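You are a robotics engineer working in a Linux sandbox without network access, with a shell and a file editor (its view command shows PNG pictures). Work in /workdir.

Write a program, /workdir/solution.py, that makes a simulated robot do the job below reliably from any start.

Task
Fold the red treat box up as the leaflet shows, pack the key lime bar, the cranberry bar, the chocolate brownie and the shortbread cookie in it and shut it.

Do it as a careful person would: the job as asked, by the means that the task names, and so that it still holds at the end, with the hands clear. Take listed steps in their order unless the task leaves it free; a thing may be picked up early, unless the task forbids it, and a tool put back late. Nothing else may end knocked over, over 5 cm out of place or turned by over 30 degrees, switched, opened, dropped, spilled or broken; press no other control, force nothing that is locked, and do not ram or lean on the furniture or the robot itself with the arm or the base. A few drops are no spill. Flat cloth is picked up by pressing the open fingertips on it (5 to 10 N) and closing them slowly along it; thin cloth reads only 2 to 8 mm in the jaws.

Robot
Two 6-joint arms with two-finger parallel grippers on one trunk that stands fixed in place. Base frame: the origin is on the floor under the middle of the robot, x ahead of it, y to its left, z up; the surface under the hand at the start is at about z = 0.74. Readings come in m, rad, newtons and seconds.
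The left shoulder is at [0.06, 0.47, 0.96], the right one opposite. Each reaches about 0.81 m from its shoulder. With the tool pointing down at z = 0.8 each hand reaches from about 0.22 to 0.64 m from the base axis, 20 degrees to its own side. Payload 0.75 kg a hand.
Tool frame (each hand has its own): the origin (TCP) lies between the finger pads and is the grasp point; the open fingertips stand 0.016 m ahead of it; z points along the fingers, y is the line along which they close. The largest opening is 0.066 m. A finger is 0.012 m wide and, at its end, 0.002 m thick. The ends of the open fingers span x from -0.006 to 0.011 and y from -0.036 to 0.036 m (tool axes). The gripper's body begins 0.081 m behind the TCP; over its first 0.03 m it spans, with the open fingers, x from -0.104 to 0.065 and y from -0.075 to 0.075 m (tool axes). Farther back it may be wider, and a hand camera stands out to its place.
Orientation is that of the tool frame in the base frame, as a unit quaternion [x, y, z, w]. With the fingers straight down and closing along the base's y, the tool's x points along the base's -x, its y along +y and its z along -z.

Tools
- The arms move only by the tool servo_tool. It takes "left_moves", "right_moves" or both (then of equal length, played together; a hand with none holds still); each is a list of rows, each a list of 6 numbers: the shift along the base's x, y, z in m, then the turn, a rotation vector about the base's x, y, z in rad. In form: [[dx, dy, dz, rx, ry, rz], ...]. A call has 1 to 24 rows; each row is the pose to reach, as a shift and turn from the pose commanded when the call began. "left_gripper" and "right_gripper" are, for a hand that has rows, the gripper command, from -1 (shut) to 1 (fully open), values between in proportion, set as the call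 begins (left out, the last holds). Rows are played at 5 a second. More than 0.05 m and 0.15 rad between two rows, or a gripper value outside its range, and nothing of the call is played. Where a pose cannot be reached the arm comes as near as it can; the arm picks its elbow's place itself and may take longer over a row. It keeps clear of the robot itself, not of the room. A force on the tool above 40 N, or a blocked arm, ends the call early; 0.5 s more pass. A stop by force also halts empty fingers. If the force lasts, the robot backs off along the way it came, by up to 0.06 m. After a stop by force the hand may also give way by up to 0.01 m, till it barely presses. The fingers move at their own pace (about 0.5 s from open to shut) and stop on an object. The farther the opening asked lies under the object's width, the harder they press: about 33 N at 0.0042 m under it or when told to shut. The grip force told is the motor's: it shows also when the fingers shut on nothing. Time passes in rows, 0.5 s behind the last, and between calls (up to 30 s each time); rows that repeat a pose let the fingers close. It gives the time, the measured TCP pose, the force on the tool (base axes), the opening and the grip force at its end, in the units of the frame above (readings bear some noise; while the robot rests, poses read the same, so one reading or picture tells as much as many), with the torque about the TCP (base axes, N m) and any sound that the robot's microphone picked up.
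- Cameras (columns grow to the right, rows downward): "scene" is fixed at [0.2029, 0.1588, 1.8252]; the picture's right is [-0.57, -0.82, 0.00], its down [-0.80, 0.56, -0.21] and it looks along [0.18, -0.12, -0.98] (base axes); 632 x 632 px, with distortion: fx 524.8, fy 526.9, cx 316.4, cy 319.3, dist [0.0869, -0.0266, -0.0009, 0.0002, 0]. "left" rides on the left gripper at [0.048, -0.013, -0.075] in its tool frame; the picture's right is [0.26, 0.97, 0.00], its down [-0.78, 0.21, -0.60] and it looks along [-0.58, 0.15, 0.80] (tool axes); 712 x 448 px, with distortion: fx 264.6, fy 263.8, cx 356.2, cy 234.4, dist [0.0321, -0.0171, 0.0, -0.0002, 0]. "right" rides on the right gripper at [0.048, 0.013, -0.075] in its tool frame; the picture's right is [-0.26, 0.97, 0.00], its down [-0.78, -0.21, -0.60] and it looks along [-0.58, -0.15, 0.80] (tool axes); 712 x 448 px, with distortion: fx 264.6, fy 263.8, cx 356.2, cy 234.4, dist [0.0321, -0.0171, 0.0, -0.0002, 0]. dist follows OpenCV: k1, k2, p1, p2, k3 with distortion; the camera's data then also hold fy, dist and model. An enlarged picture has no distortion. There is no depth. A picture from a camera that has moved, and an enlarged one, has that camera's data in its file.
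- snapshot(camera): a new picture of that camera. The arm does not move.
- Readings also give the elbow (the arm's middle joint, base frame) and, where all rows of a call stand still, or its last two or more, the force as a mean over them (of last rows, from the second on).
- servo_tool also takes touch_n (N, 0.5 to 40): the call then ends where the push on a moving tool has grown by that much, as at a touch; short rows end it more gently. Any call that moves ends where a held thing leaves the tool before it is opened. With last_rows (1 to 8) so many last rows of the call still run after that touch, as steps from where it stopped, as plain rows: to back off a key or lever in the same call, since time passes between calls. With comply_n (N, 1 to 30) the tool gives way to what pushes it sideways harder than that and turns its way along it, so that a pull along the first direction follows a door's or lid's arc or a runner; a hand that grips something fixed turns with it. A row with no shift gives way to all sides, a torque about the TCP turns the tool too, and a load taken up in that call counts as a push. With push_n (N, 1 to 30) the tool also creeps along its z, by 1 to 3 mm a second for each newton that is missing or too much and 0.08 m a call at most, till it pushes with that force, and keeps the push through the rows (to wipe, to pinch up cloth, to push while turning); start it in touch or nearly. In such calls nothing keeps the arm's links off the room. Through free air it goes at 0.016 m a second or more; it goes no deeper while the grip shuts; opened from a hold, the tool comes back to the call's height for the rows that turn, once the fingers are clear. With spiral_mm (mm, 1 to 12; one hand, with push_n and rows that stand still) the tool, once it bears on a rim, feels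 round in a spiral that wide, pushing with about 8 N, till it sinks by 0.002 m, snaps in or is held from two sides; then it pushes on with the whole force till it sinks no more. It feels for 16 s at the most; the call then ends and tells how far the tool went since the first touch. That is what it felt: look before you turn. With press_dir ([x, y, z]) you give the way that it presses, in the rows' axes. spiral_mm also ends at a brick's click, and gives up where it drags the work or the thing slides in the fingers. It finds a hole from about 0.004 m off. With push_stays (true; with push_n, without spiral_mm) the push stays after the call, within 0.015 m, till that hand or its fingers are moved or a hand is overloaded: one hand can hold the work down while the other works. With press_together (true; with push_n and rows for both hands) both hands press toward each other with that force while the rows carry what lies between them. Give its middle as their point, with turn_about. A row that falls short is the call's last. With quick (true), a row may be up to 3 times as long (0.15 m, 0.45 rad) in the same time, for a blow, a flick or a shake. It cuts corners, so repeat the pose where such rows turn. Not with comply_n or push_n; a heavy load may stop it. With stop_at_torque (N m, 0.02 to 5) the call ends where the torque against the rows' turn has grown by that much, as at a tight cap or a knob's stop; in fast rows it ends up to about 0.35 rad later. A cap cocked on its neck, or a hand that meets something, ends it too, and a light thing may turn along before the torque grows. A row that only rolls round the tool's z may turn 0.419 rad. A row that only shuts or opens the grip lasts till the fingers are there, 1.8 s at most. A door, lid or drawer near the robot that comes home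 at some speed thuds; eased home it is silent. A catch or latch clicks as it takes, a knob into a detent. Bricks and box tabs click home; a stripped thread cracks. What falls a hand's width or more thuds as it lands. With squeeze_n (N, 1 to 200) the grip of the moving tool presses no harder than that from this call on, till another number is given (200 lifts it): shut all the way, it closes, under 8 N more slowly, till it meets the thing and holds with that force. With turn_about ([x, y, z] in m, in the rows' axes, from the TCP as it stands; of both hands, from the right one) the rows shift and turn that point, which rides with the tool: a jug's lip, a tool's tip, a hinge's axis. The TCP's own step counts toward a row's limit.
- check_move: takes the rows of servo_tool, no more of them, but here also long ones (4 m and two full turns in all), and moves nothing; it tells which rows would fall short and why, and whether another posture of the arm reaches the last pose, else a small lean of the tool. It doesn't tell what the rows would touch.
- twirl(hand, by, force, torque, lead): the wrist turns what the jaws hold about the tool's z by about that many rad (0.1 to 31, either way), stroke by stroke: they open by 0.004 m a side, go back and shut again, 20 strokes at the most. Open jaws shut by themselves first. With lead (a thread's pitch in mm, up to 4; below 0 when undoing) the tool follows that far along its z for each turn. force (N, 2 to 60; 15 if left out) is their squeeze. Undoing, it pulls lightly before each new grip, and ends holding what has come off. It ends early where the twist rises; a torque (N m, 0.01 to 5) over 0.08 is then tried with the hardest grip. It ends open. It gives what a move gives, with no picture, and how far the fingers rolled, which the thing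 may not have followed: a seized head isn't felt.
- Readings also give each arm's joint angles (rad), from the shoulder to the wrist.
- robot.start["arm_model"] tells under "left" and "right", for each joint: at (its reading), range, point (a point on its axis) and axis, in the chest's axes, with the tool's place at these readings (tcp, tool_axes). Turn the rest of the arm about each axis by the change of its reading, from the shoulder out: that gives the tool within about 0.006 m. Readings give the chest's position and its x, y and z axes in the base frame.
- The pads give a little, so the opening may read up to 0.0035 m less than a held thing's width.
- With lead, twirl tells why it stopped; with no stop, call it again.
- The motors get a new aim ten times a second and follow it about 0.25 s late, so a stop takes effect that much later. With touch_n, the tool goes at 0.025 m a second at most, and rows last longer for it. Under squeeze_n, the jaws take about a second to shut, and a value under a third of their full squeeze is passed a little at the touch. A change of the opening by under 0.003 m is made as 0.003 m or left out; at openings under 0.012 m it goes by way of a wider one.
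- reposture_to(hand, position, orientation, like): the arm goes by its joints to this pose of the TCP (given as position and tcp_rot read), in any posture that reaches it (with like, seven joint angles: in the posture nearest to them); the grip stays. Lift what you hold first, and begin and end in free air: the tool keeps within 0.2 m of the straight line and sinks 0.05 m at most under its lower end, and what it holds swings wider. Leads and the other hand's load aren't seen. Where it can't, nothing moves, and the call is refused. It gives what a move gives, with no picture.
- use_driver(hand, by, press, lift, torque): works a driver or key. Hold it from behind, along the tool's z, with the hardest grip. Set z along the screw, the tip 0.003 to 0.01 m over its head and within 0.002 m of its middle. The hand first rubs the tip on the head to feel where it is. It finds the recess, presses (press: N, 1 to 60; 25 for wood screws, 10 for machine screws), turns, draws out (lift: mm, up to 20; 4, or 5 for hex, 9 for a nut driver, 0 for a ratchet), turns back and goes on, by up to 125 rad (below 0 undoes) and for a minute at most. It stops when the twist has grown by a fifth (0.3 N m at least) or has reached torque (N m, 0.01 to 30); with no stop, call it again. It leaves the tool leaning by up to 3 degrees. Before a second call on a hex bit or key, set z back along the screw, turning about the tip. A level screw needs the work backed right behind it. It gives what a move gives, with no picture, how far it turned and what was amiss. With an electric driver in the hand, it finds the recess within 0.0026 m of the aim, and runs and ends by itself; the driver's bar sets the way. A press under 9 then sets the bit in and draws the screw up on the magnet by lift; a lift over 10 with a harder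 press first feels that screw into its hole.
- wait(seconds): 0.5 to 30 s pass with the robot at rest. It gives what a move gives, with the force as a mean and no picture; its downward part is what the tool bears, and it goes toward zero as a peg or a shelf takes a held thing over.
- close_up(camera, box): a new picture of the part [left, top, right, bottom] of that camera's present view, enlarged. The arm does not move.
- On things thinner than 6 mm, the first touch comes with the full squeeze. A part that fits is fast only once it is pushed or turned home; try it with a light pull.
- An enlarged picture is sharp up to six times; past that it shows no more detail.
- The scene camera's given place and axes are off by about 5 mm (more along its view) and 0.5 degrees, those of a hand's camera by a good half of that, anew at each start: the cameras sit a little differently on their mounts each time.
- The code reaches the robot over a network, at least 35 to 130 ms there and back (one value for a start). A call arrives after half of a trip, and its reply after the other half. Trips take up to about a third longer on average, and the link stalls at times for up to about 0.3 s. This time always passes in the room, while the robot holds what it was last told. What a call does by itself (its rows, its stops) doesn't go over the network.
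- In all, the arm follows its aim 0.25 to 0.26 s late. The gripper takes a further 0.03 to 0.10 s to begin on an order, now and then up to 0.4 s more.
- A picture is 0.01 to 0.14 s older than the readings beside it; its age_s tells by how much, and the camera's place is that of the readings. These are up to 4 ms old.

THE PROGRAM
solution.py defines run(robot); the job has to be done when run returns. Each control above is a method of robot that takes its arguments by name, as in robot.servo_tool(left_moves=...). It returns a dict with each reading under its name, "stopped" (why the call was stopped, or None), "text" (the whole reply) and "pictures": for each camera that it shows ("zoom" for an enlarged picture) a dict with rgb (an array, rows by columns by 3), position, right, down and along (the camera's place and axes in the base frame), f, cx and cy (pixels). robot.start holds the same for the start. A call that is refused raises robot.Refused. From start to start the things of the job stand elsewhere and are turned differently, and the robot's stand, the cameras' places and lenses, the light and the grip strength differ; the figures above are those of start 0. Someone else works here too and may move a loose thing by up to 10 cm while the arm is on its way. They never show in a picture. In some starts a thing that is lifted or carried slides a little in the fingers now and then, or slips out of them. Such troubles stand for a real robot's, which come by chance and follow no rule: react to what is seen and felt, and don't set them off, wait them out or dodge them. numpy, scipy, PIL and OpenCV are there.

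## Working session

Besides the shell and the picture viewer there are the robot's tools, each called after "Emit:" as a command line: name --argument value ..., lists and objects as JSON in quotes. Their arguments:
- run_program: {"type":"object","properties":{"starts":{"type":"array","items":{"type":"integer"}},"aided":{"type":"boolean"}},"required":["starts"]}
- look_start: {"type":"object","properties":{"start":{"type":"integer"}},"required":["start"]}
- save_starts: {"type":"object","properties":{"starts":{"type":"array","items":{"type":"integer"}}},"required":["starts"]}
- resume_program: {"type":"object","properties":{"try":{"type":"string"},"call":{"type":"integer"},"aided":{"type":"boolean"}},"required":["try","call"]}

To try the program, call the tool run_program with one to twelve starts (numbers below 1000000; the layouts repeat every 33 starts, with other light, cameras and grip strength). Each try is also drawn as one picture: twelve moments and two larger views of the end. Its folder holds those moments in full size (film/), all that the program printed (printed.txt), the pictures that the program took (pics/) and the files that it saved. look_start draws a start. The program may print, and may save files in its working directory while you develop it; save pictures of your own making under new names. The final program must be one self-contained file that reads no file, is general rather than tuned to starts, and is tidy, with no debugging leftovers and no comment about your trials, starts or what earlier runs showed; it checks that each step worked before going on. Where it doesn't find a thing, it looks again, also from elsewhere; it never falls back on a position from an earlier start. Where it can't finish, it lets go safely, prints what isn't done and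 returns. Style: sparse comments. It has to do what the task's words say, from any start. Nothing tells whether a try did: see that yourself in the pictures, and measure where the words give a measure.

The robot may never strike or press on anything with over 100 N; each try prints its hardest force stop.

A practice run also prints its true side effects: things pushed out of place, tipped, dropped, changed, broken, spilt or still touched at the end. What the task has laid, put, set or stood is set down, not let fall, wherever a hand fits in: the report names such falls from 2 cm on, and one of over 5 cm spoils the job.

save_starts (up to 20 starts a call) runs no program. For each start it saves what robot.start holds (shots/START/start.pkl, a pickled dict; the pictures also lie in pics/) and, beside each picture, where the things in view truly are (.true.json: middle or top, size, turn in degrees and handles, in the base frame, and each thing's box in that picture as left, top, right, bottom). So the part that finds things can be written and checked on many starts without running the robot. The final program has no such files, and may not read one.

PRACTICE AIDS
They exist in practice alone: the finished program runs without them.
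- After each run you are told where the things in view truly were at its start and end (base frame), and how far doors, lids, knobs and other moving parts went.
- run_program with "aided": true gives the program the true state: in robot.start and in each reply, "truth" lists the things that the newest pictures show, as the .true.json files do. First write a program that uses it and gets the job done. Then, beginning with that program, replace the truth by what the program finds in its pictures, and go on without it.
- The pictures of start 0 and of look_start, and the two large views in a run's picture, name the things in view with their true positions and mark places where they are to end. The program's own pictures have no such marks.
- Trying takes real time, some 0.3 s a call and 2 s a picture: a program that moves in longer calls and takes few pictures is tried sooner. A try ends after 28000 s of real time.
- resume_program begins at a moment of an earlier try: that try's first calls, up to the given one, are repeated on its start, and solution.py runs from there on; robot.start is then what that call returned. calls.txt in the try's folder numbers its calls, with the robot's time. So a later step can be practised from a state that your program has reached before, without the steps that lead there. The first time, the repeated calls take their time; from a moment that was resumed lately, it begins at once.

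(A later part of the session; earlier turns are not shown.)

View /workdir/runs/002_start0/pics/001_zoom.png

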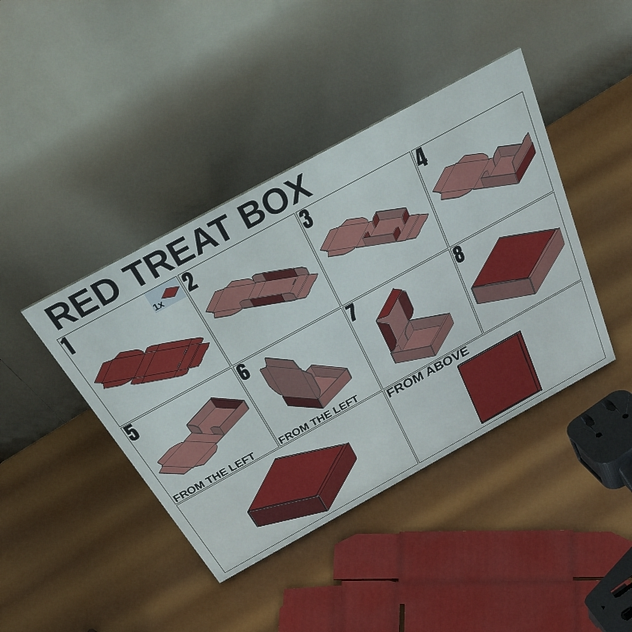

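View /workdir/runs/002_start0/pics/008_zoom.png

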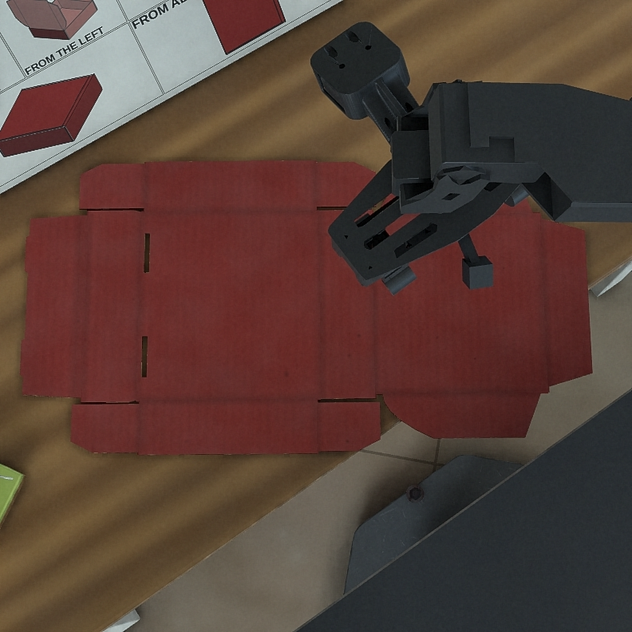

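View /workdir/runs/002_start0/film.png

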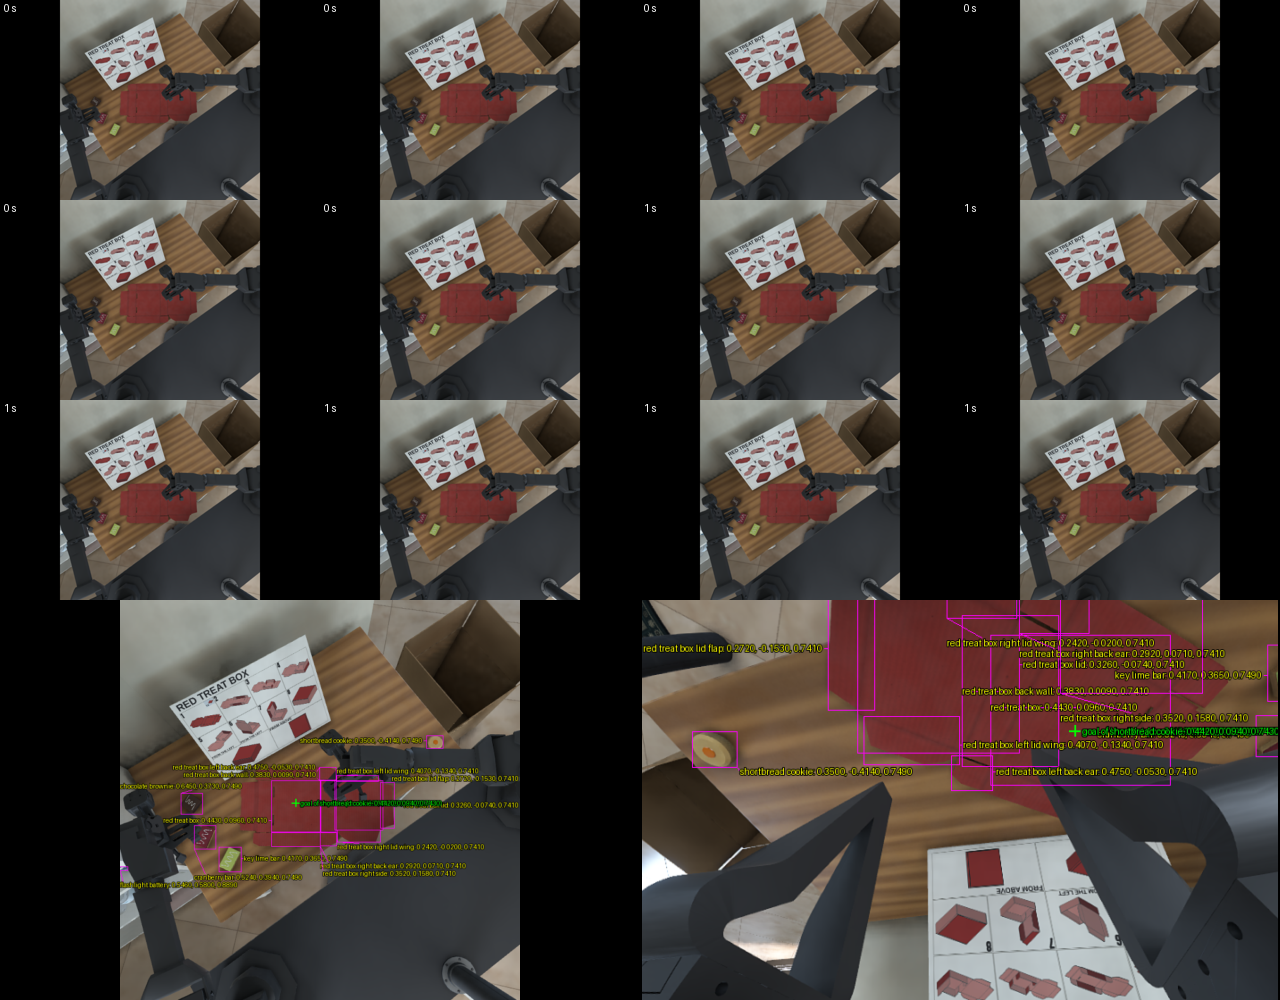

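View /workdir/runs/002_start0/pics/002_zoom.png

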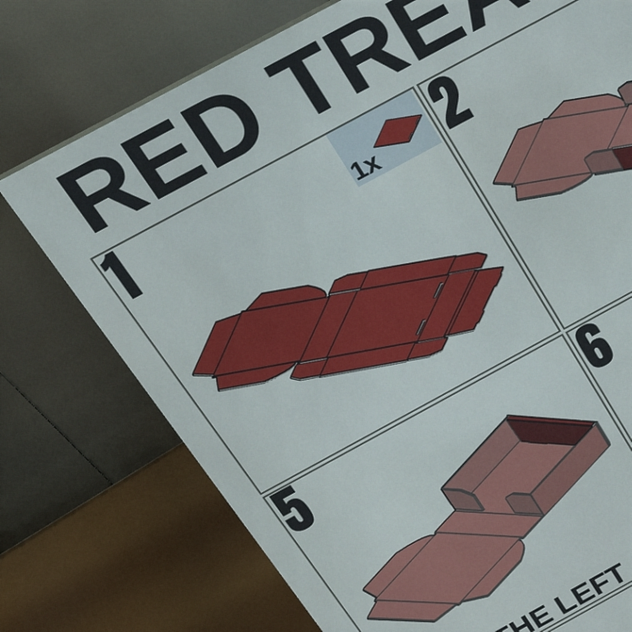

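View /workdir/runs/002_start0/pics/003_zoom.png

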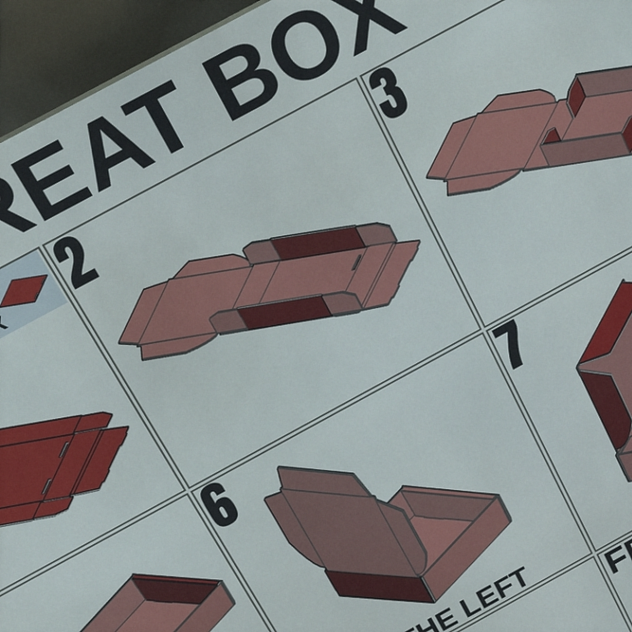

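View /workdir/runs/002_start0/pics/004_zoom.png

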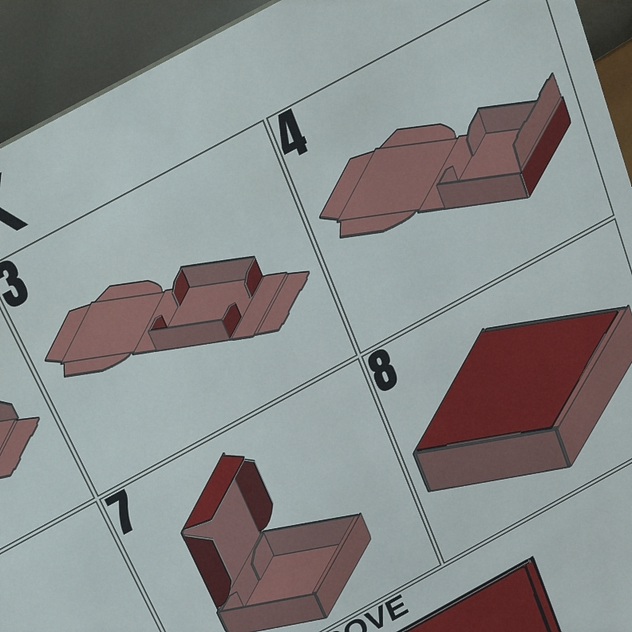

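View /workdir/runs/002_start0/pics/006_zoom.png

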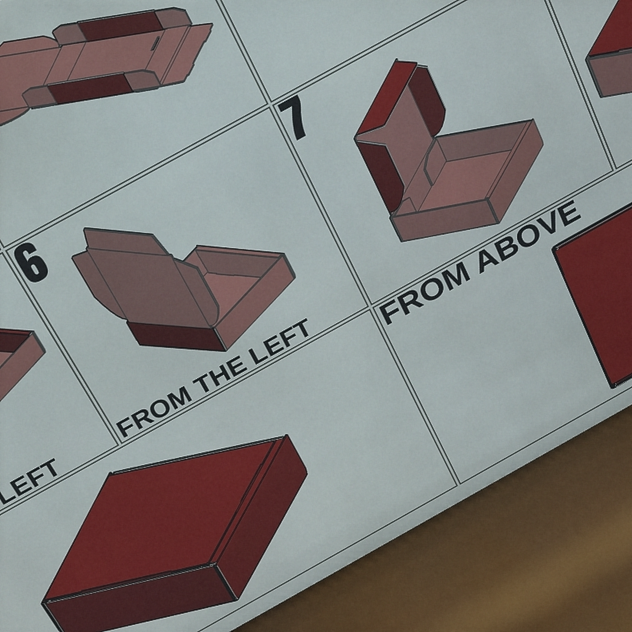

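View /workdir/runs/002_start0/pics/009_zoom.png

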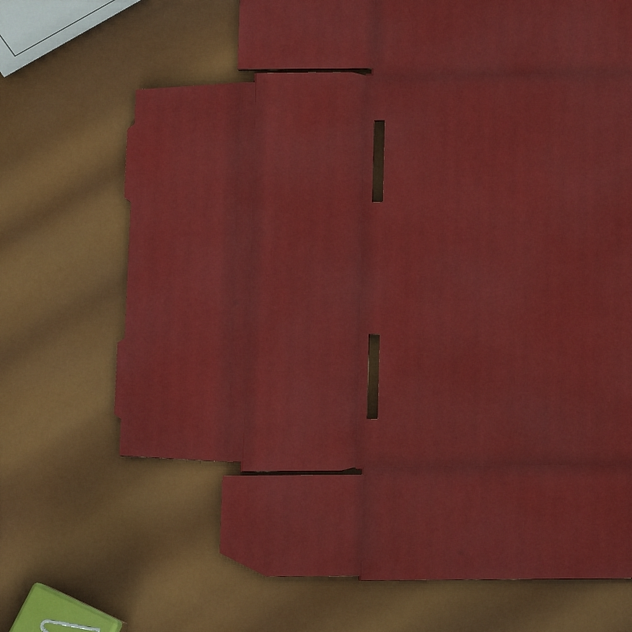

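```bash
cd /workdir; mkdir -p tools view; cat > tools/summ.py <<'EOF'
import json,pickle,glob,os
import numpy as np
from PIL import Image, ImageDraw
ims=[]
for s in sorted(int(x) for x in os.listdir('shots')):
    st=pickle.load(open(f'shots/{s}/start.pkl','rb'))
    th={}
    for c in ('scene','left','right'):
        for t in json.load(open(f'shots/{s}/pics/000_{c}.true.json'))['things']:
            th.setdefault(t['name'],t)
    b=th['red treat box']
    print(s,'box',b['centre'],b['size'],b['yaw'],'in',th.get('red treat box inside',{}).get('size'),'cam',st['pictures']['scene']['position'],st['pictures']['scene']['rgb'].shape, st['pictures']['scene']['f'],st['pictures']['left']['rgb'].shape,st['pictures']['left']['f'])
    print('    ',[(n,t['centre'],t.get('size'),t.get('yaw')) for n,t in th.items() if not n.startswith('red')])
    im=Image.fromarray(st['pictures']['scene']['rgb']).resize((420,420)); ImageDraw.Draw(im).text((5,5),str(s),fill='yellow'); ims.append(im)
for k in range(0,len(ims),12):
    W=Image.new('RGB',(420*4,420*3))
    for i,im in enumerate(ims[k:k+12]): W.paste(im,(420*(i%4),420*(i//4)))
    W.save(f'view/starts{k//12}.png')
EOF
python tools/summ.py
```

```text
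0 box [0.443, 0.096, 0.741] [0.173, 0.163, 0.003] 146.0 in [0.146, 0.126] cam [0.2029 0.1588 1.8252] (632, 632, 3) 524.8 (448, 712, 3) 264.6
     [('key lime bar', [0.417, 0.365, 0.749], [0.066, 0.04, 0.019], 121.0), ('cranberry bar', [0.524, 0.394, 0.749], [0.066, 0.04, 0.019], 125.0), ('chocolate brownie', [0.645, 0.373, 0.749], [0.048, 0.048, 0.019], 21.0), ('shortbread cookie', [0.35, -0.414, 0.749], [0.05, 0.05, 0.018], 43.0), ('flashlight battery', [0.546, 0.58, 0.889], [0.033, 0.033, 0.058], -90.0)]
1 box [0.482, 0.099, 0.741] [0.173, 0.163, 0.003] 173.0 in [0.146, 0.126] cam [-0.1839 -0.8682  2.1382] (632, 632, 3) 836.1 (448, 712, 3) 264.6
     [('key lime bar', [0.757, 0.311, 0.749], [0.066, 0.04, 0.019], -116.0), ('cranberry bar', [0.415, 0.388, 0.749], [0.066, 0.04, 0.019], 131.0), ('chocolate brownie', [0.583, 0.404, 0.749], [0.048, 0.048, 0.019], -86.0), ('shortbread cookie', [0.547, -0.317, 0.749], [0.05, 0.05, 0.018], 112.0)]
2 box [0.414, 0.131, 0.741] [0.173, 0.163, 0.003] -162.0 in [0.146, 0.126] cam [-0.0077 -0.6933  1.719 ] (632, 632, 3) 836.1 (448, 712, 3) 264.6
     [('key lime bar', [0.58, 0.328, 0.749], [0.066, 0.04, 0.019], 107.0), ('cranberry bar', [0.451, 0.403, 0.749], [0.066, 0.04, 0.019], -112.0), ('chocolate brownie', [0.677, 0.378, 0.749], [0.048, 0.048, 0.019], 140.0), ('shortbread cookie', [0.557, -0.223, 0.749], [0.05, 0.05, 0.018], 67.0), ('flashlight battery', [0.495, 0.661, 0.889], [0.033, 0.033, 0.058], -90.0)]
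3 box [0.505, 0.157, 0.741] [0.173, 0.163, 0.003] 173.0 in [0.146, 0.126] cam [0.161  0.0164 1.819 ] (632, 632, 3) 534.8 (448, 712, 3) 264.6
     [('key lime bar', [0.346, 0.375, 0.749], [0.066, 0.04, 0.019], -109.0), ('cranberry bar', [0.614, 0.514, 0.749], [0.066, 0.04, 0.019], -165.0), ('chocolate brownie', [0.404, 0.469, 0.749], [0.048, 0.048, 0.019], -91.0), ('shortbread cookie', [0.399, -0.293, 0.749], [0.05, 0.05, 0.018], 171.0)]
4 box [0.431, 0.092, 0.741] [0.173, 0.163, 0.003] -171.0 in [0.146, 0.126] cam [ 0.1133 -0.1889  1.7706] (632, 632, 3) 574.1 (448, 712, 3) 264.6
     [('key lime bar', [0.504, 0.333, 0.749], [0.066, 0.04, 0.019], 45.0), ('cranberry bar', [0.412, 0.374, 0.749], [0.066, 0.04, 0.019], 170.0), ('chocolate brownie', [0.596, 0.358, 0.749], [0.048, 0.048, 0.019], 66.0), ('shortbread cookie', [0.336, -0.368, 0.749], [0.05, 0.05, 0.018], -118.0)]
5 box [0.442, 0.072, 0.741] [0.173, 0.163, 0.003] 177.0 in [0.146, 0.126] cam [ 0.0491 -0.1868  2.1001] (632, 632, 3) 710.3 (448, 712, 3) 264.6
     [('key lime bar', [0.377, 0.325, 0.749], [0.066, 0.04, 0.019], -108.0), ('cranberry bar', [0.671, 0.222, 0.749], [0.066, 0.04, 0.019], 104.0), ('chocolate brownie', [0.644, 0.376, 0.749], [0.048, 0.048, 0.019], -14.0), ('shortbread cookie', [0.515, -0.324, 0.749], [0.05, 0.05, 0.018], -33.0)]
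6 box [0.409, 0.115, 0.741] [0.173, 0.163, 0.003] 166.0 in [0.146, 0.126] cam [ 0.2337 -0.6341  1.3926] (632, 632, 3) 663.3 (448, 712, 3) 264.6
     [('key lime bar', [0.358, 0.38, 0.749], [0.066, 0.04, 0.019], -28.0), ('cranberry bar', [0.621, 0.351, 0.749], [0.066, 0.04, 0.019], -22.0), ('chocolate brownie', [0.525, 0.341, 0.749], [0.048, 0.048, 0.019], -155.0), ('shortbread cookie', [0.569, -0.24, 0.749], [0.05, 0.05, 0.018], -74.0)]
7 box [0.437, 0.155, 0.741] [0.173, 0.163, 0.003] 151.0 in [0.146, 0.126] cam [ 0.1666 -0.1922  1.7526] (632, 632, 3) 604.0 (448, 712, 3) 264.6
     [('key lime bar', [0.52, 0.416, 0.749], [0.066, 0.04, 0.019], 129.0), ('cranberry bar', [0.354, 0.374, 0.749], [0.066, 0.04, 0.019], 61.0), ('chocolate brownie', [0.538, 0.507, 0.749], [0.048, 0.048, 0.019], 63.0), ('shortbread cookie', [0.436, -0.264, 0.749], [0.05, 0.05, 0.018], 26.0)]
8 box [0.472, 0.058, 0.741] [0.173, 0.163, 0.003] 161.0 in [0.146, 0.126] cam [ 0.0186 -0.1946  2.1124] (632, 632, 3) 817.3 (448, 712, 3) 264.6
     [('key lime bar', [0.386, 0.405, 0.749], [0.066, 0.04, 0.019], 138.0), ('cranberry bar', [0.451, 0.309, 0.749], [0.066, 0.04, 0.019], 117.0), ('chocolate brownie', [0.335, 0.28, 0.749], [0.048, 0.048, 0.019], -26.0), ('shortbread cookie', [0.382, -0.364, 0.749], [0.05, 0.05, 0.018], 59.0)]
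9 box [0.399, 0.143, 0.741] [0.173, 0.163, 0.003] 165.0 in [0.146, 0.126] cam [0.2335 0.1586 1.7537] (632, 632, 3) 551.4 (448, 712, 3) 264.6
     [('key lime bar', [0.613, 0.347, 0.749], [0.066, 0.04, 0.019], -46.0), ('cranberry bar', [0.516, 0.334, 0.749], [0.066, 0.04, 0.019], -16.0), ('chocolate brownie', [0.402, 0.406, 0.749], [0.048, 0.048, 0.019], -63.0), ('shortbread cookie', [0.466, -0.259, 0.749], [0.05, 0.05, 0.018], 55.0), ('flashlight battery', [0.546, 0.58, 0.889], [0.033, 0.033, 0.058], -90.0)]
10 box [0.399, 0.095, 0.741] [0.173, 0.163, 0.003] -174.0 in [0.146, 0.126] cam [ 0.1613 -0.7552  1.3824] (632, 632, 3) 760.6 (448, 712, 3) 264.6
     [('key lime bar', [0.644, 0.307, 0.749], [0.066, 0.04, 0.019], -168.0), ('cranberry bar', [0.483, 0.35, 0.749], [0.066, 0.04, 0.019], 171.0), ('chocolate brownie', [0.627, 0.401, 0.749], [0.048, 0.048, 0.019], 119.0), ('shortbread cookie', [0.599, -0.368, 0.749], [0.05, 0.05, 0.018], 83.0)]
11 box [0.379, 0.093, 0.741] [0.173, 0.163, 0.003] -179.0 in [0.146, 0.126] cam [0.0719 0.2459 2.1467] (632, 632, 3) 778.9 (448, 712, 3) 264.6
     [('key lime bar', [0.712, 0.385, 0.749], [0.066, 0.04, 0.019], -25.0), ('cranberry bar', [0.489, 0.364, 0.749], [0.066, 0.04, 0.019], 27.0), ('chocolate brownie', [0.611, 0.322, 0.749], [0.048, 0.048, 0.019], -14.0), ('shortbread cookie', [0.481, -0.405, 0.749], [0.05, 0.05, 0.018], 127.0)]
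12 box [0.464, 0.074, 0.741] [0.173, 0.163, 0.003] 172.0 in [0.146, 0.126] cam [ 0.044  -0.0999  2.0899] (632, 632, 3) 721.8 (448, 712, 3) 264.6
     [('key lime bar', [0.406, 0.33, 0.749], [0.066, 0.04, 0.019], 156.0), ('cranberry bar', [0.508, 0.322, 0.749], [0.066, 0.04, 0.019], -105.0), ('chocolate brownie', [0.603, 0.339, 0.749], [0.048, 0.048, 0.019], 108.0), ('shortbread cookie', [0.582, -0.338, 0.749], [0.05, 0.05, 0.018], 141.0), ('flashlight battery', [0.546, 0.58, 0.889], [0.033, 0.033, 0.058], -90.0)]
13 box [0.435, 0.116, 0.741] [0.173, 0.163, 0.003] 176.0 in [0.146, 0.126] cam [ 0.0259 -0.0132  2.0858] (632, 632, 3) 836.1 (448, 712, 3) 264.6
     [('key lime bar', [0.416, 0.394, 0.749], [0.066, 0.04, 0.019], 129.0), ('cranberry bar', [0.659, 0.356, 0.749], [0.066, 0.04, 0.019], 47.0), ('chocolate brownie', [0.645, 0.135, 0.749], [0.048, 0.048, 0.019], -11.0), ('shortbread cookie', [0.401, -0.267, 0.749], [0.05, 0.05, 0.018], -61.0)]
14 box [0.421, 0.036, 0.741] [0.173, 0.163, 0.003] 144.0 in [0.146, 0.126] cam [0.0973 0.1844 1.7486] (632, 632, 3) 568.4 (448, 712, 3) 264.6
     [('key lime bar', [0.351, 0.366, 0.749], [0.066, 0.04, 0.019], -80.0), ('cranberry bar', [0.495, 0.357, 0.749], [0.066, 0.04, 0.019], 48.0), ('chocolate brownie', [0.58, 0.312, 0.749], [0.048, 0.048, 0.019], 80.0), ('shortbread cookie', [0.495, -0.264, 0.749], [0.05, 0.05, 0.018], 81.0), ('flashlight battery', [0.546, 0.53, 0.889], [0.033, 0.033, 0.058], -90.0)]
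15 box [0.404, 0.08, 0.741] [0.173, 0.163, 0.003] -179.0 in [0.146, 0.126] cam [-0.0386  0.2605  2.126 ] (632, 632, 3) 808.5 (448, 712, 3) 264.6
     [('key lime bar', [0.394, 0.336, 0.749], [0.066, 0.04, 0.019], 65.0), ('cranberry bar', [0.309, 0.42, 0.749], [0.066, 0.04, 0.019], 56.0), ('chocolate brownie', [0.677, 0.266, 0.749], [0.048, 0.048, 0.019], -150.0), ('shortbread cookie', [0.474, -0.334, 0.749], [0.05, 0.05, 0.018], -168.0)]
16 box [0.424, 0.048, 0.741] [0.173, 0.163, 0.003] 170.0 in [0.146, 0.126] cam [ 0.231  -0.6954  1.3401] (632, 632, 3) 676.8 (448, 712, 3) 264.6
     [('key lime bar', [0.355, 0.351, 0.749], [0.066, 0.04, 0.019], 153.0), ('cranberry bar', [0.52, 0.352, 0.749], [0.066, 0.04, 0.019], -73.0), ('chocolate brownie', [0.462, 0.434, 0.749], [0.048, 0.048, 0.019], 91.0), ('shortbread cookie', [0.597, -0.221, 0.749], [0.05, 0.05, 0.018], 15.0)]
17 box [0.447, 0.083, 0.741] [0.173, 0.163, 0.003] 171.0 in [0.146, 0.126] cam [0.1892 0.1318 1.8035] (632, 632, 3) 458.7 (448, 712, 3) 264.6
     [('key lime bar', [0.347, 0.37, 0.749], [0.066, 0.04, 0.019], -166.0), ('cranberry bar', [0.489, 0.405, 0.749], [0.066, 0.04, 0.019], -63.0), ('chocolate brownie', [0.658, 0.317, 0.749], [0.048, 0.048, 0.019], 81.0), ('shortbread cookie', [0.392, -0.338, 0.749], [0.05, 0.05, 0.018], -111.0), ('flashlight battery', [0.546, 0.58, 0.889], [0.033, 0.033, 0.058], -90.0)]
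18 box [0.424, 0.149, 0.741] [0.173, 0.163, 0.003] -175.0 in [0.146, 0.126] cam [0.2273 0.0313 1.79  ] (632, 632, 3) 492.2 (448, 712, 3) 264.6
     [('key lime bar', [0.431, 0.468, 0.749], [0.066, 0.04, 0.019], -144.0), ('cranberry bar', [0.326, 0.401, 0.749], [0.066, 0.04, 0.019], -169.0), ('chocolate brownie', [0.588, 0.349, 0.749], [0.048, 0.048, 0.019], 123.0), ('shortbread cookie', [0.48, -0.237, 0.749], [0.05, 0.05, 0.018], 94.0)]
19 box [0.457, 0.092, 0.741] [0.173, 0.163, 0.003] -180.0 in [0.146, 0.126] cam [0.275  0.3912 1.7312] (632, 632, 3) 501.0 (448, 712, 3) 264.6
     [('key lime bar', [0.484, 0.434, 0.749], [0.066, 0.04, 0.019], 30.0), ('cranberry bar', [0.418, 0.356, 0.749], [0.066, 0.04, 0.019], -8.0), ('chocolate brownie', [0.532, 0.346, 0.749], [0.048, 0.048, 0.019], -82.0), ('shortbread cookie', [0.397, -0.318, 0.749], [0.05, 0.05, 0.018], -47.0)]
```

View /workdir/view/starts0.png

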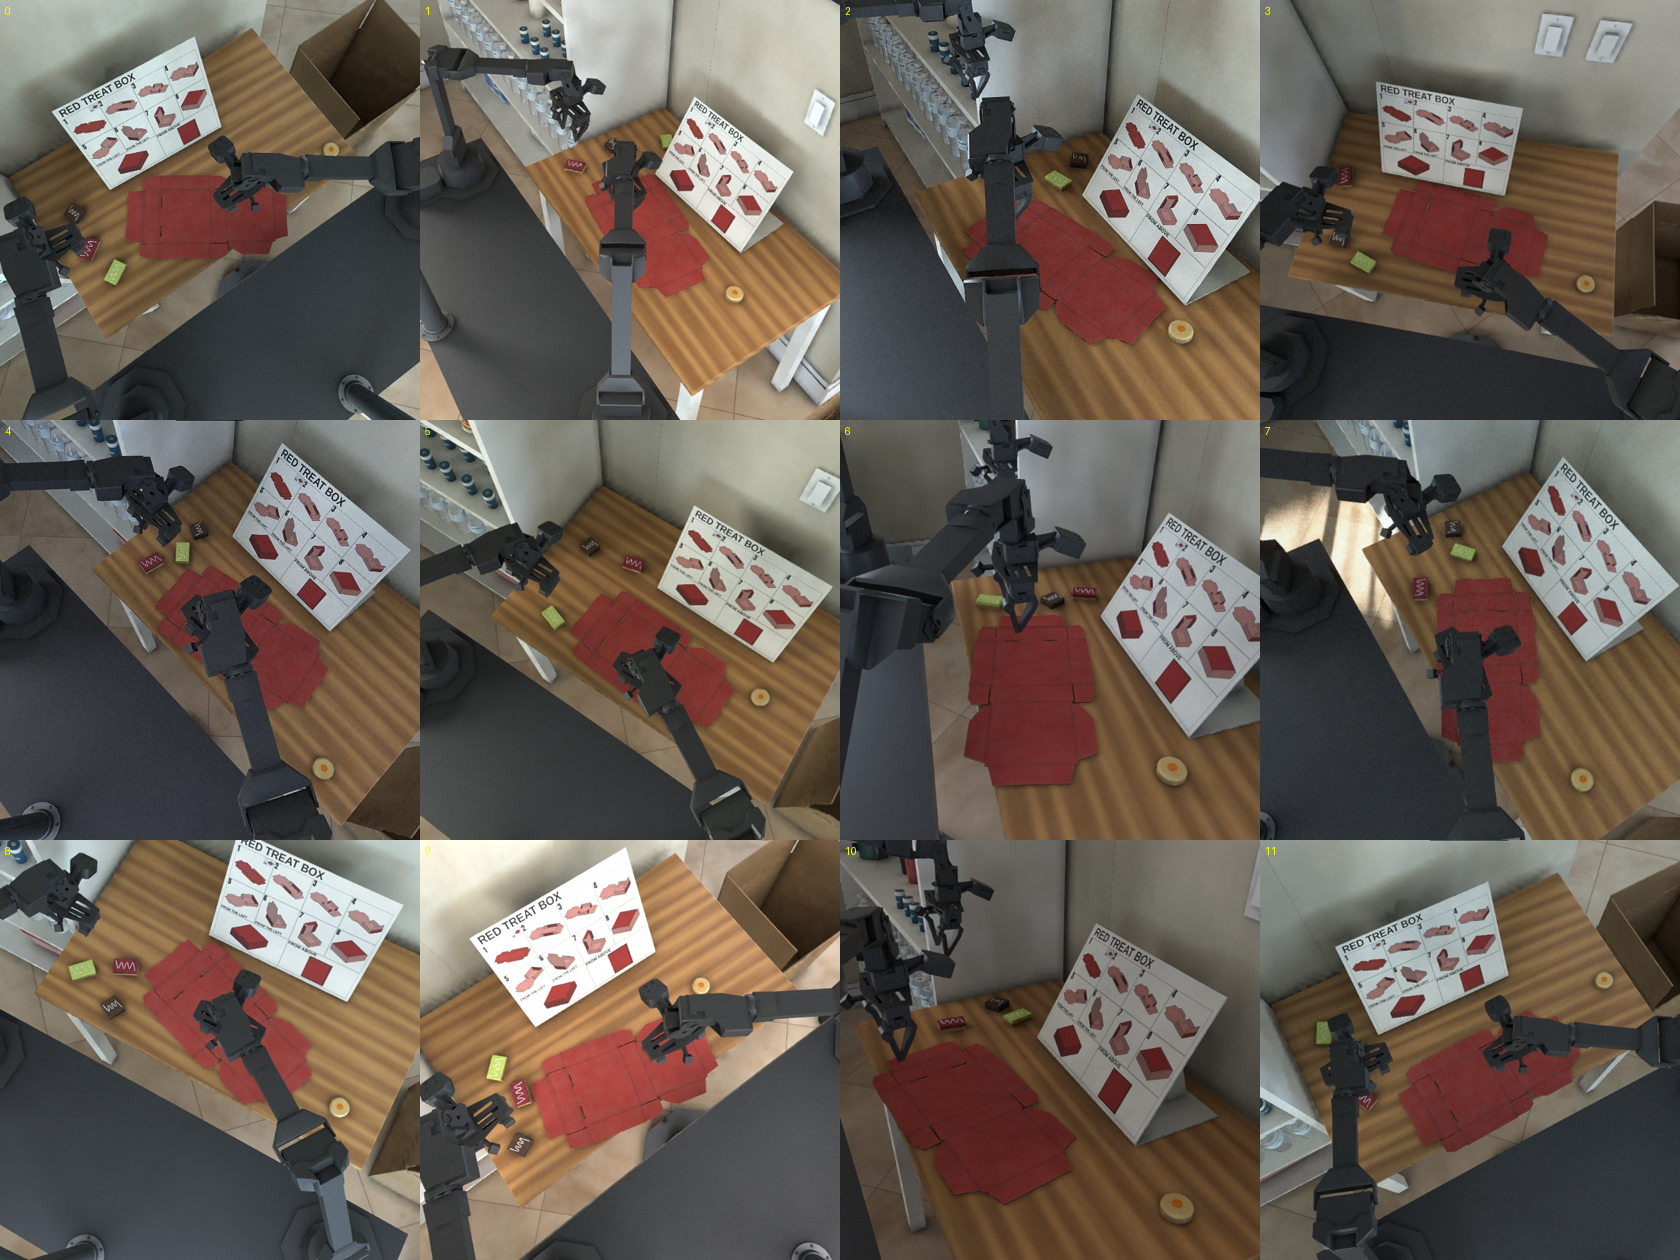

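View /workdir/view/starts1.png

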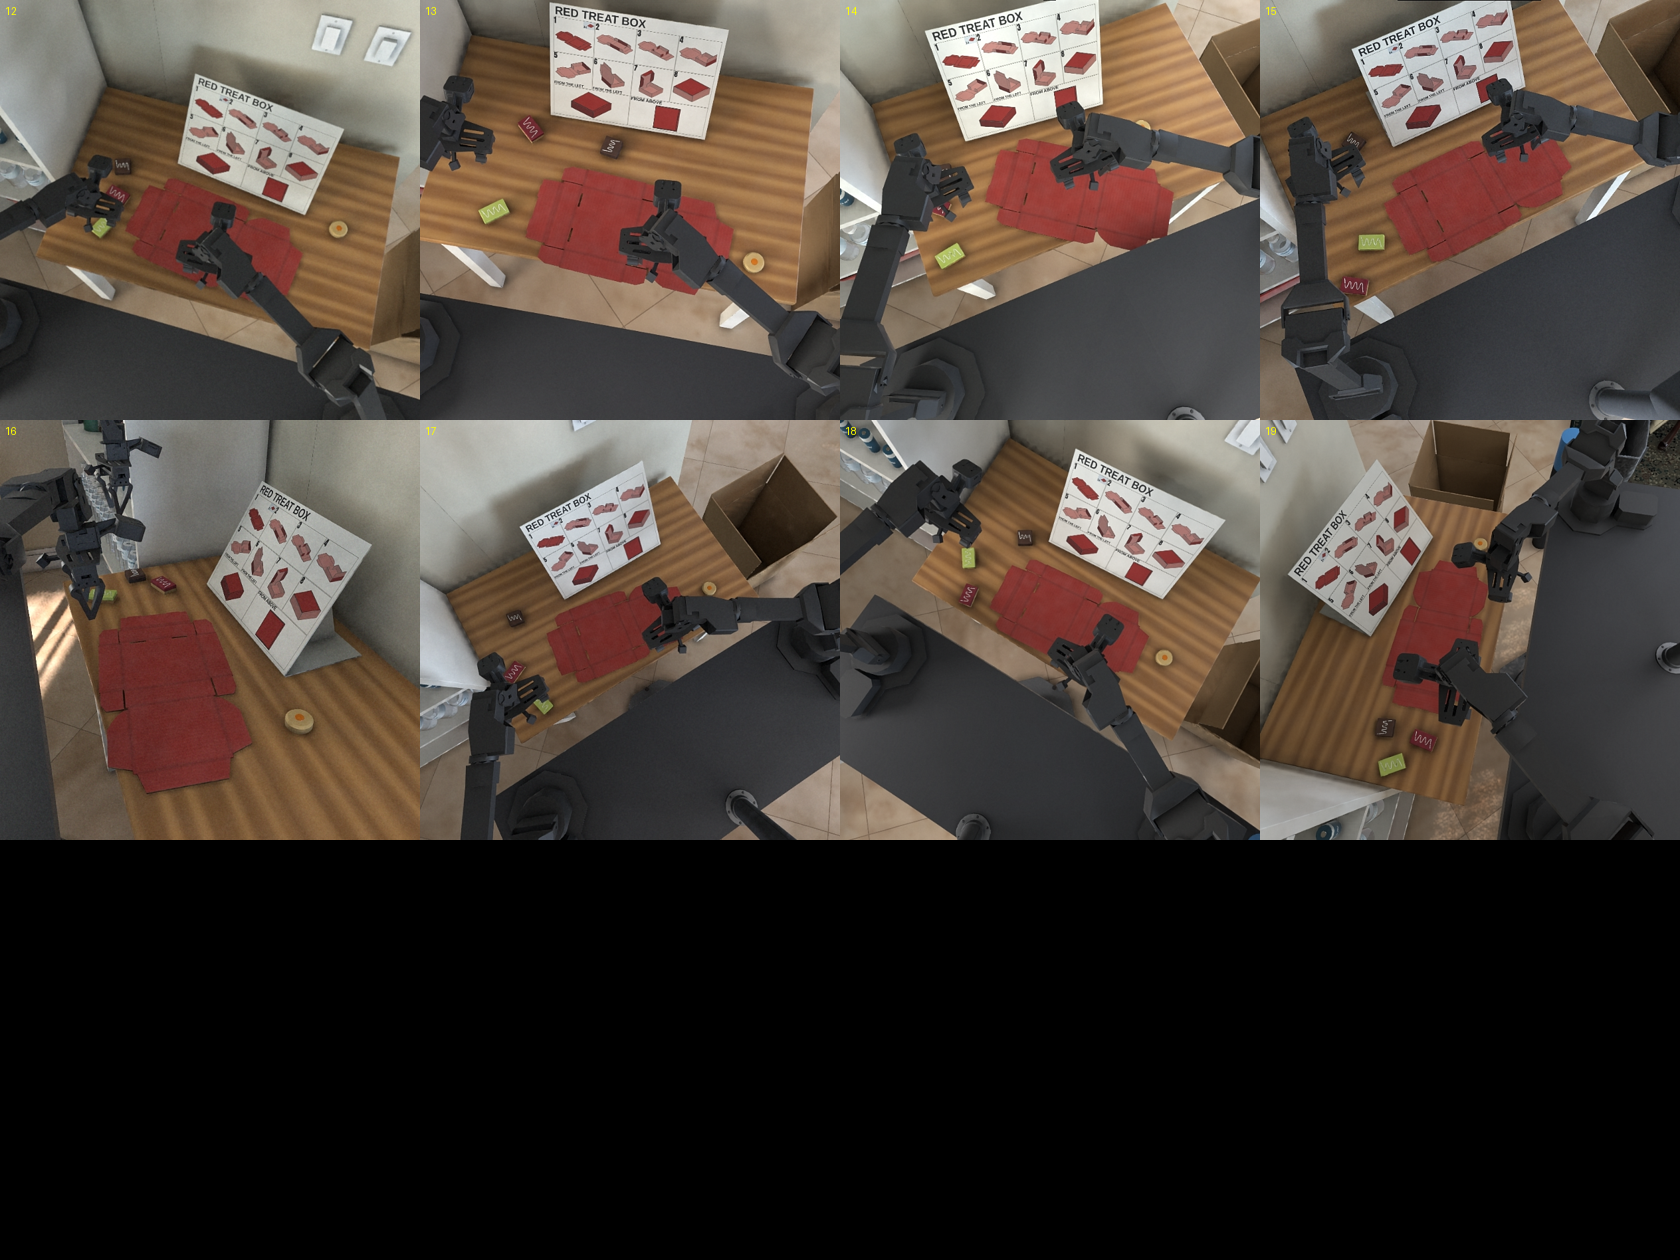

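```bash
cd /workdir; python - <<'EOF'
import json,glob,collections,numpy as np
parts=collections.defaultdict(list)
for s in range(20):
    th={}
    for c in ('scene','left','right'):
        for t in json.load(open(f'shots/{s}/pics/000_{c}.true.json'))['things']:
            th.setdefault(t['name'],t)
    b=th['red treat box']; a=np.radians(b['yaw']); R=np.array([[np.cos(a),-np.sin(a),0],[np.sin(a),np.cos(a),0],[0,0,1]])
    for n,t in th.items():
        if n.startswith('red') and 'pivot' in t:
            parts[n].append(np.r_[R.T@(np.array(t['centre'])-b['centre']),R.T@(np.array(t['pivot'])-b['centre']),R.T@np.array(t['axis']),t['shut_open'], R.T@(np.array(t.get('handles',[b['centre']])[0])-b['centre'])])
        elif 'top' in t: parts[n].append(np.r_[R.T@(np.array(t['top'])-b['centre'])])
np.set_printoptions(precision=4,suppress=True,linewidth=200)
for n,v in parts.items(): print(n,len(v),np.mean(v,0))
EOF
python -c "import cv2,scipy,numpy,sys;print(cv2.__version__,scipy.__version__,numpy.__version__,sys.version)"; pip list 2>/dev/null | head -40
```

```text
red treat box inside 20 [-0.      0.0016  0.002 ]
red treat box lid 17 [-0.0001  0.2063  0.     -0.      0.1295  0.      0.9993  0.0006  0.     90.      0.      0.      0.      0.    ]
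red treat box back wall 20 [ 0.      0.1056  0.     -0.0001  0.0815  0.      0.9994  0.0002  0.     90.      0.      0.      0.      0.    ]
red treat box right lid wing 20 [ 0.1004  0.2093  0.      0.0819  0.2062  0.      0.0002 -0.9994  0.     90.      0.      0.1141  0.2204  0.    ]
red treat box left lid wing 7 [-0.1004  0.2096  0.     -0.0818  0.2067  0.      0.003   0.9992  0.     90.      0.     -0.1136  0.2204  0.    ]
red treat box right back ear 20 [ 0.1104  0.1051  0.      0.1113  0.0781  0.      0.9994  0.0002  0.     90.      0.      0.1063  0.1257  0.    ]
red treat box left back ear 10 [-0.1105  0.1052  0.     -0.1114  0.0783  0.      0.9985 -0.0009  0.     90.      0.     -0.1008  0.1258  0.    ]
red treat box lid flap 10 [ 0.0002  0.3022  0.      0.0002  0.2827  0.      0.9993 -0.0017  0.     90.      0.      0.0005  0.3146  0.    ]
red treat box right side 19 [ 0.1105 -0.      0.      0.0865  0.      0.      0.0002 -0.9991  0.     90.      0.      0.      0.      0.    ]
red treat box right front ear 15 [ 0.1108 -0.1076  0.      0.1112 -0.0781  0.     -0.999  -0.0007  0.     90.      0.      0.1064 -0.1303  0.    ]
red treat box wall top 16 [ 0.0002 -0.1333  0.      0.0001 -0.1296  0.     -0.9999 -0.0015  0.     90.      0.      0.      0.      0.    ]
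red treat box inner wall 16 [ 0.0001 -0.1603  0.      0.0001 -0.1364  0.     -0.9998 -0.001   0.     90.      0.      0.0001 -0.1759  0.    ]
red treat box left front ear 7 [-0.1106 -0.1079  0.     -0.1113 -0.0787  0.     -1.0005 -0.0007  0.     90.      0.     -0.1007 -0.1306  0.    ]
red treat box front wall 13 [ 0.     -0.1061  0.     -0.     -0.0818  0.     -0.9995 -0.0013  0.     90.      0.      0.      0.      0.    ]
red treat box left side 2 [-0.1104 -0.0004  0.     -0.0861 -0.0006  0.     -0.0001  0.9987  0.     90.      0.      0.      0.      0.    ]
4.12.0 1.16.1 2.3.5 3.13.15 (main, Aug  5 2026, 12:25:43) [GCC 15.3.0]
```

```bash
cd /workdir; cat > solution.py <<'EOF'
import numpy as np, pickle, time, os
def run(robot):
    s = robot.start
    print(os.getcwd(), os.listdir('.'))
    log=[]
    def mv(**k):
        t=time.time(); r=robot.servo_tool(**k); print('--- real',round(time.time()-t,2), list(r['pictures'])); print(r['text']); return r
    n=8
    r=mv(right_moves=[[0,-0.3*i/n,0.0,0,0,0] for i in range(1,n+1)])
    r=mv(right_moves=[[0,0,0.0,0,0,0]]*3)
    print(robot.check_move(right_moves=[[0,0.3,-0.1,0,0,0],[0,0.5,-0.2,0,0,0],[0.3,0.7,-0.2,0,0,0]])['text'])
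    for box in [[185,255,315,385],[185,275,315,405],[300,255,440,395],[180,250,450,410],[190,255,295,360],[190,300,295,405],[270,255,375,360],[270,300,375,405],[340,255,445,360],[340,300,445,405]]:
        t=time.time(); r=robot.close_up(camera='scene', box=box); print(round(time.time()-t,2))
    t=time.time(); r=robot.snapshot(camera='right'); print(round(time.time()-t,2), r['text'], r.keys())
    t=time.time(); r=robot.close_up(camera='right',box=[200,100,500,300]); print(round(time.time()-t,2), r['text'], r.keys())
    r=mv(right_moves=[[0,0,0.0,0,0,0]]*3,right_gripper=-1)
    r=robot.snapshot(camera='right')
    r=robot.wait(seconds=0.5); print(r['text'], r.keys())
EOF
```

```text
(no output)
```

Emit:
run_program --starts '[0]' --aided true

```text
start 0: the program ran to its end; ended at 8 s after 18 calls; force stops 0; side effects: none; picture: runs/003_start0/film.png
truly, at the start (base frame, m): red treat box middle [0.443, 0.096, 0.741], turned 146.0 degrees; key lime bar middle [0.417, 0.365, 0.749], turned 121.0 degrees; red treat box inside top [0.442, 0.094, 0.743], turned 146.0 degrees; cranberry bar middle [0.524, 0.394, 0.749], turned 125.0 degrees; chocolate brownie middle [0.645, 0.373, 0.749], turned 21.0 degrees; shortbread cookie middle [0.35, -0.414, 0.749], turned 43.0 degrees; flashlight battery middle [0.546, 0.58, 0.889], turned -90.0 degrees; red treat box lid middle [0.326, -0.074, 0.741], turned to -0.0 degrees (shut 90.0, open 0.0); red treat box back wall middle [0.383, 0.009, 0.741], turned to -0.0 degrees (shut 90.0, open 0.0); red treat box right lid wing middle [0.242, -0.02, 0.741], turned to 0.0 degrees (shut 90.0, open 0.0); red treat box left lid wing middle [0.407, -0.134, 0.741], turned to 0.0 degrees (shut 90.0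, open 0.0); red treat box right back ear middle [0.292, 0.071, 0.741], turned to 0.0 degrees (shut 90.0, open 0.0); red treat box left back ear middle [0.475, -0.053, 0.741], turned to 0.0 degrees (shut 90.0, open 0.0); red treat box lid flap middle [0.272, -0.153, 0.741], turned to 0.0 degrees (shut 90.0, open 0.0); flashlight battery middle [0.545, 0.661, 0.889], turned -90.0 degrees; red treat box right side middle [0.352, 0.158, 0.741], turned to 0.0 degrees (shut 90.0, open 0.0)
truly, at the end (base frame, m): red treat box middle [0.443, 0.096, 0.741], turned 146.0 degrees; key lime bar middle [0.417, 0.365, 0.749], turned 121.0 degrees; red treat box inside top [0.442, 0.094, 0.743], turned 146.0 degrees; cranberry bar middle [0.524, 0.394, 0.749], turned 125.0 degrees; chocolate brownie middle [0.645, 0.373, 0.749], turned 21.0 degrees; shortbread cookie middle [0.35, -0.414, 0.749], turned 43.0 degrees; flashlight battery middle [0.546, 0.58, 0.889], turned -90.0 degrees; flashlight battery middle [0.545, 0.661, 0.889], turned -90.0 degrees; red treat box right front ear middle [0.413, 0.247, 0.741], turned to -0.0 degrees (shut 90.0, open 0.0); red treat box lid flap middle [0.272, -0.153, 0.741], turned to 0.0 degrees (shut 90.0, open 0.0); red treat box left lid wing middle [0.407, -0.134, 0.741], turned to 0.0 degrees (shut 90.0, open 0.0); red treat box inner wall middle [0.534, 0.228, 0.741], turned to 0.0 degrees (shut 90.0, open 0.0); red treat box wall top middle [0.518, 0.206, 0.741], turned to -0.0 degrees (shut 90.0, open 0.0); red treat box front wall middle [0.503, 0.183, 0.741], turned to -0.0 degrees (shut 90.0, open 0.0); red treat box lid middle [0.326, -0.074, 0.741], turned to -0.0 degrees (shut 90.0, open 0.0); red treat box right side middle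 [0.352, 0.158, 0.741], turned to 0.0 degrees (shut 90.0, open 0.0)
truly, parts that move: red treat box lid turns from 90 (shut) to 0 (open) degrees: -0 at the start, -0 to -0 on the way, -0 at the end; red treat box back wall turns from 90 (shut) to 0 (open) degrees: -0 at the start, -0 to -0 on the way, -0 at the end; red treat box right lid wing turns from 90 (shut) to 0 (open) degrees: 0 at the start, 0 to 0 on the way, 0 at the end; red treat box left lid wing turns from 90 (shut) to 0 (open) degrees: 0 at the start, 0 to 0 on the way, 0 at the end; red treat box right back ear turns from 90 (shut) to 0 (open) degrees: 0 at the start, 0 to 0 on the way, 0 at the end; red treat box left back ear turns from 90 (shut) to 0 (open) degrees: 0 at the start, 0 to 0 on the way, 0 at the end; red treat box lid flap turns from 90 (shut) to 0 (open) degrees: 0 at the start, 0 to 0 on the way, 0 at the end; red treat box right side turns from 90 (shut) to 0 (open) degrees: 0 at the start, 0 to 0 on the way, 0 at the end
 would fall short: row 2, 3 (row 2: the arm is stretched; short by 0.122 m and 0.0 rad; no clear posture reaches the last pose from here)
1.4
1.25
1.16
1.23
1.04
1.13
1.06
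1.18
1.03
1.15
1.33 taken dict_keys(['stopped', 'text', 'taken', 'truth', 'pictures'])
1.04 2.25 times; it has an f, cx and cy of its own dict_keys(['stopped', 'text', '2.25 times; it has an f, cx and cy of its own', 'truth', 'pictures'])
--- real 1.52 []
clock: 6.6
left_position: [0.4563, 0.3888, 1.0304]
left_tcp_rot: [0.0, 1.0, 0.003, -0.011]
left_force: [-0.5, 0.0, -0.4]
left_mean force: [-0.79, 0.42, -0.44]
left_wrist_torque: [-0.07, -0.06, -0.03]
left_gripper_width: 0.0659
left_grip_force: 0.0
left_joint angles: [0.202, 0.171, 0.0, 1.452, 0.0, 1.541, 0.202]
left_elbow: [0.1671, 0.4481, 1.246]
right_position: [0.3485, -0.3377, 1.0048]
right_tcp_rot: [-0.004, 1.0, -0.004, -0.009]
right_force: [8.3, 3.6, 2.3]
right_mean force: [7.31, 3.49, 1.96]
right_wrist_torque: [0.0, 0.15, 0.04]
right_gripper_width: 0.0
right_grip_force: 23.2
right_joint angles: [0.429, -0.106, 0.0, 1.88, 0.0, 1.389, 0.421]
right_elbow: [0.0849, -0.459, 1.265]
right joints allow a turn about the tool's z of: [2.618, -3.491]
chest position: [0.0, 0.0001, 0.96]
chest axes: [[1.0, 0.0, 0.0], [0.0, 1.0, 0.0], [0.0, 0.0, 1.0]]
clock: 7.8
left_position: [0.4563, 0.3888, 1.0304]
left_tcp_rot: [0.0, 1.0, 0.003, -0.011]
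left_force: [-0.3, -0.5, -1.3]
left_mean force: [-0.8, 0.58, -0.38]
left_wrist_torque: [-0.08, -0.08, 0.0]
left_gripper_width: 0.0659
left_grip_force: 0.0
left_joint angles: [0.202, 0.171, 0.0, 1.452, 0.0, 1.541, 0.202]
left_elbow: [0.1671, 0.4481, 1.246]
right_position: [0.3483, -0.3378, 1.0047]
right_tcp_rot: [-0.004, 1.0, -0.004, -0.009]
right_force: [7.5, 2.0, 1.2]
right_mean force: [7.21, 3.33, 1.81]
right_wrist_torque: [0.06, 0.1, 0.0]
right_gripper_width: 0.0
right_grip_force: 22.2
right_joint angles: [0.429, -0.106, 0.0, 1.88, 0.0, 1.389, 0.421]
right_elbow: [0.0849, -0.459, 1.265]
chest position: [0.0, 0.0001, 0.96]
chest axes: [[1.0, 0.0, 0.0], [0.0, 1.0, 0.0], [0.0, 0.0, 1.0]] dict_keys(['stopped', 'text', 'clock', 'left_position', 'left_tcp_rot', 'left_force', 'left_mean force', 'left_wrist_torque', 'left_gripper_width', 'left_grip_force', 'left_joint angles', 'left_elbow', 'right_position', 'right_tcp_rot', 'right_force', 'right_mean force', 'right_wrist_torque', 'right_gripper_width', 'right_grip_force', 'right_joint angles', 'right_elbow', 'chest position', 'chest axes', 'truth', 'pictures'])
```

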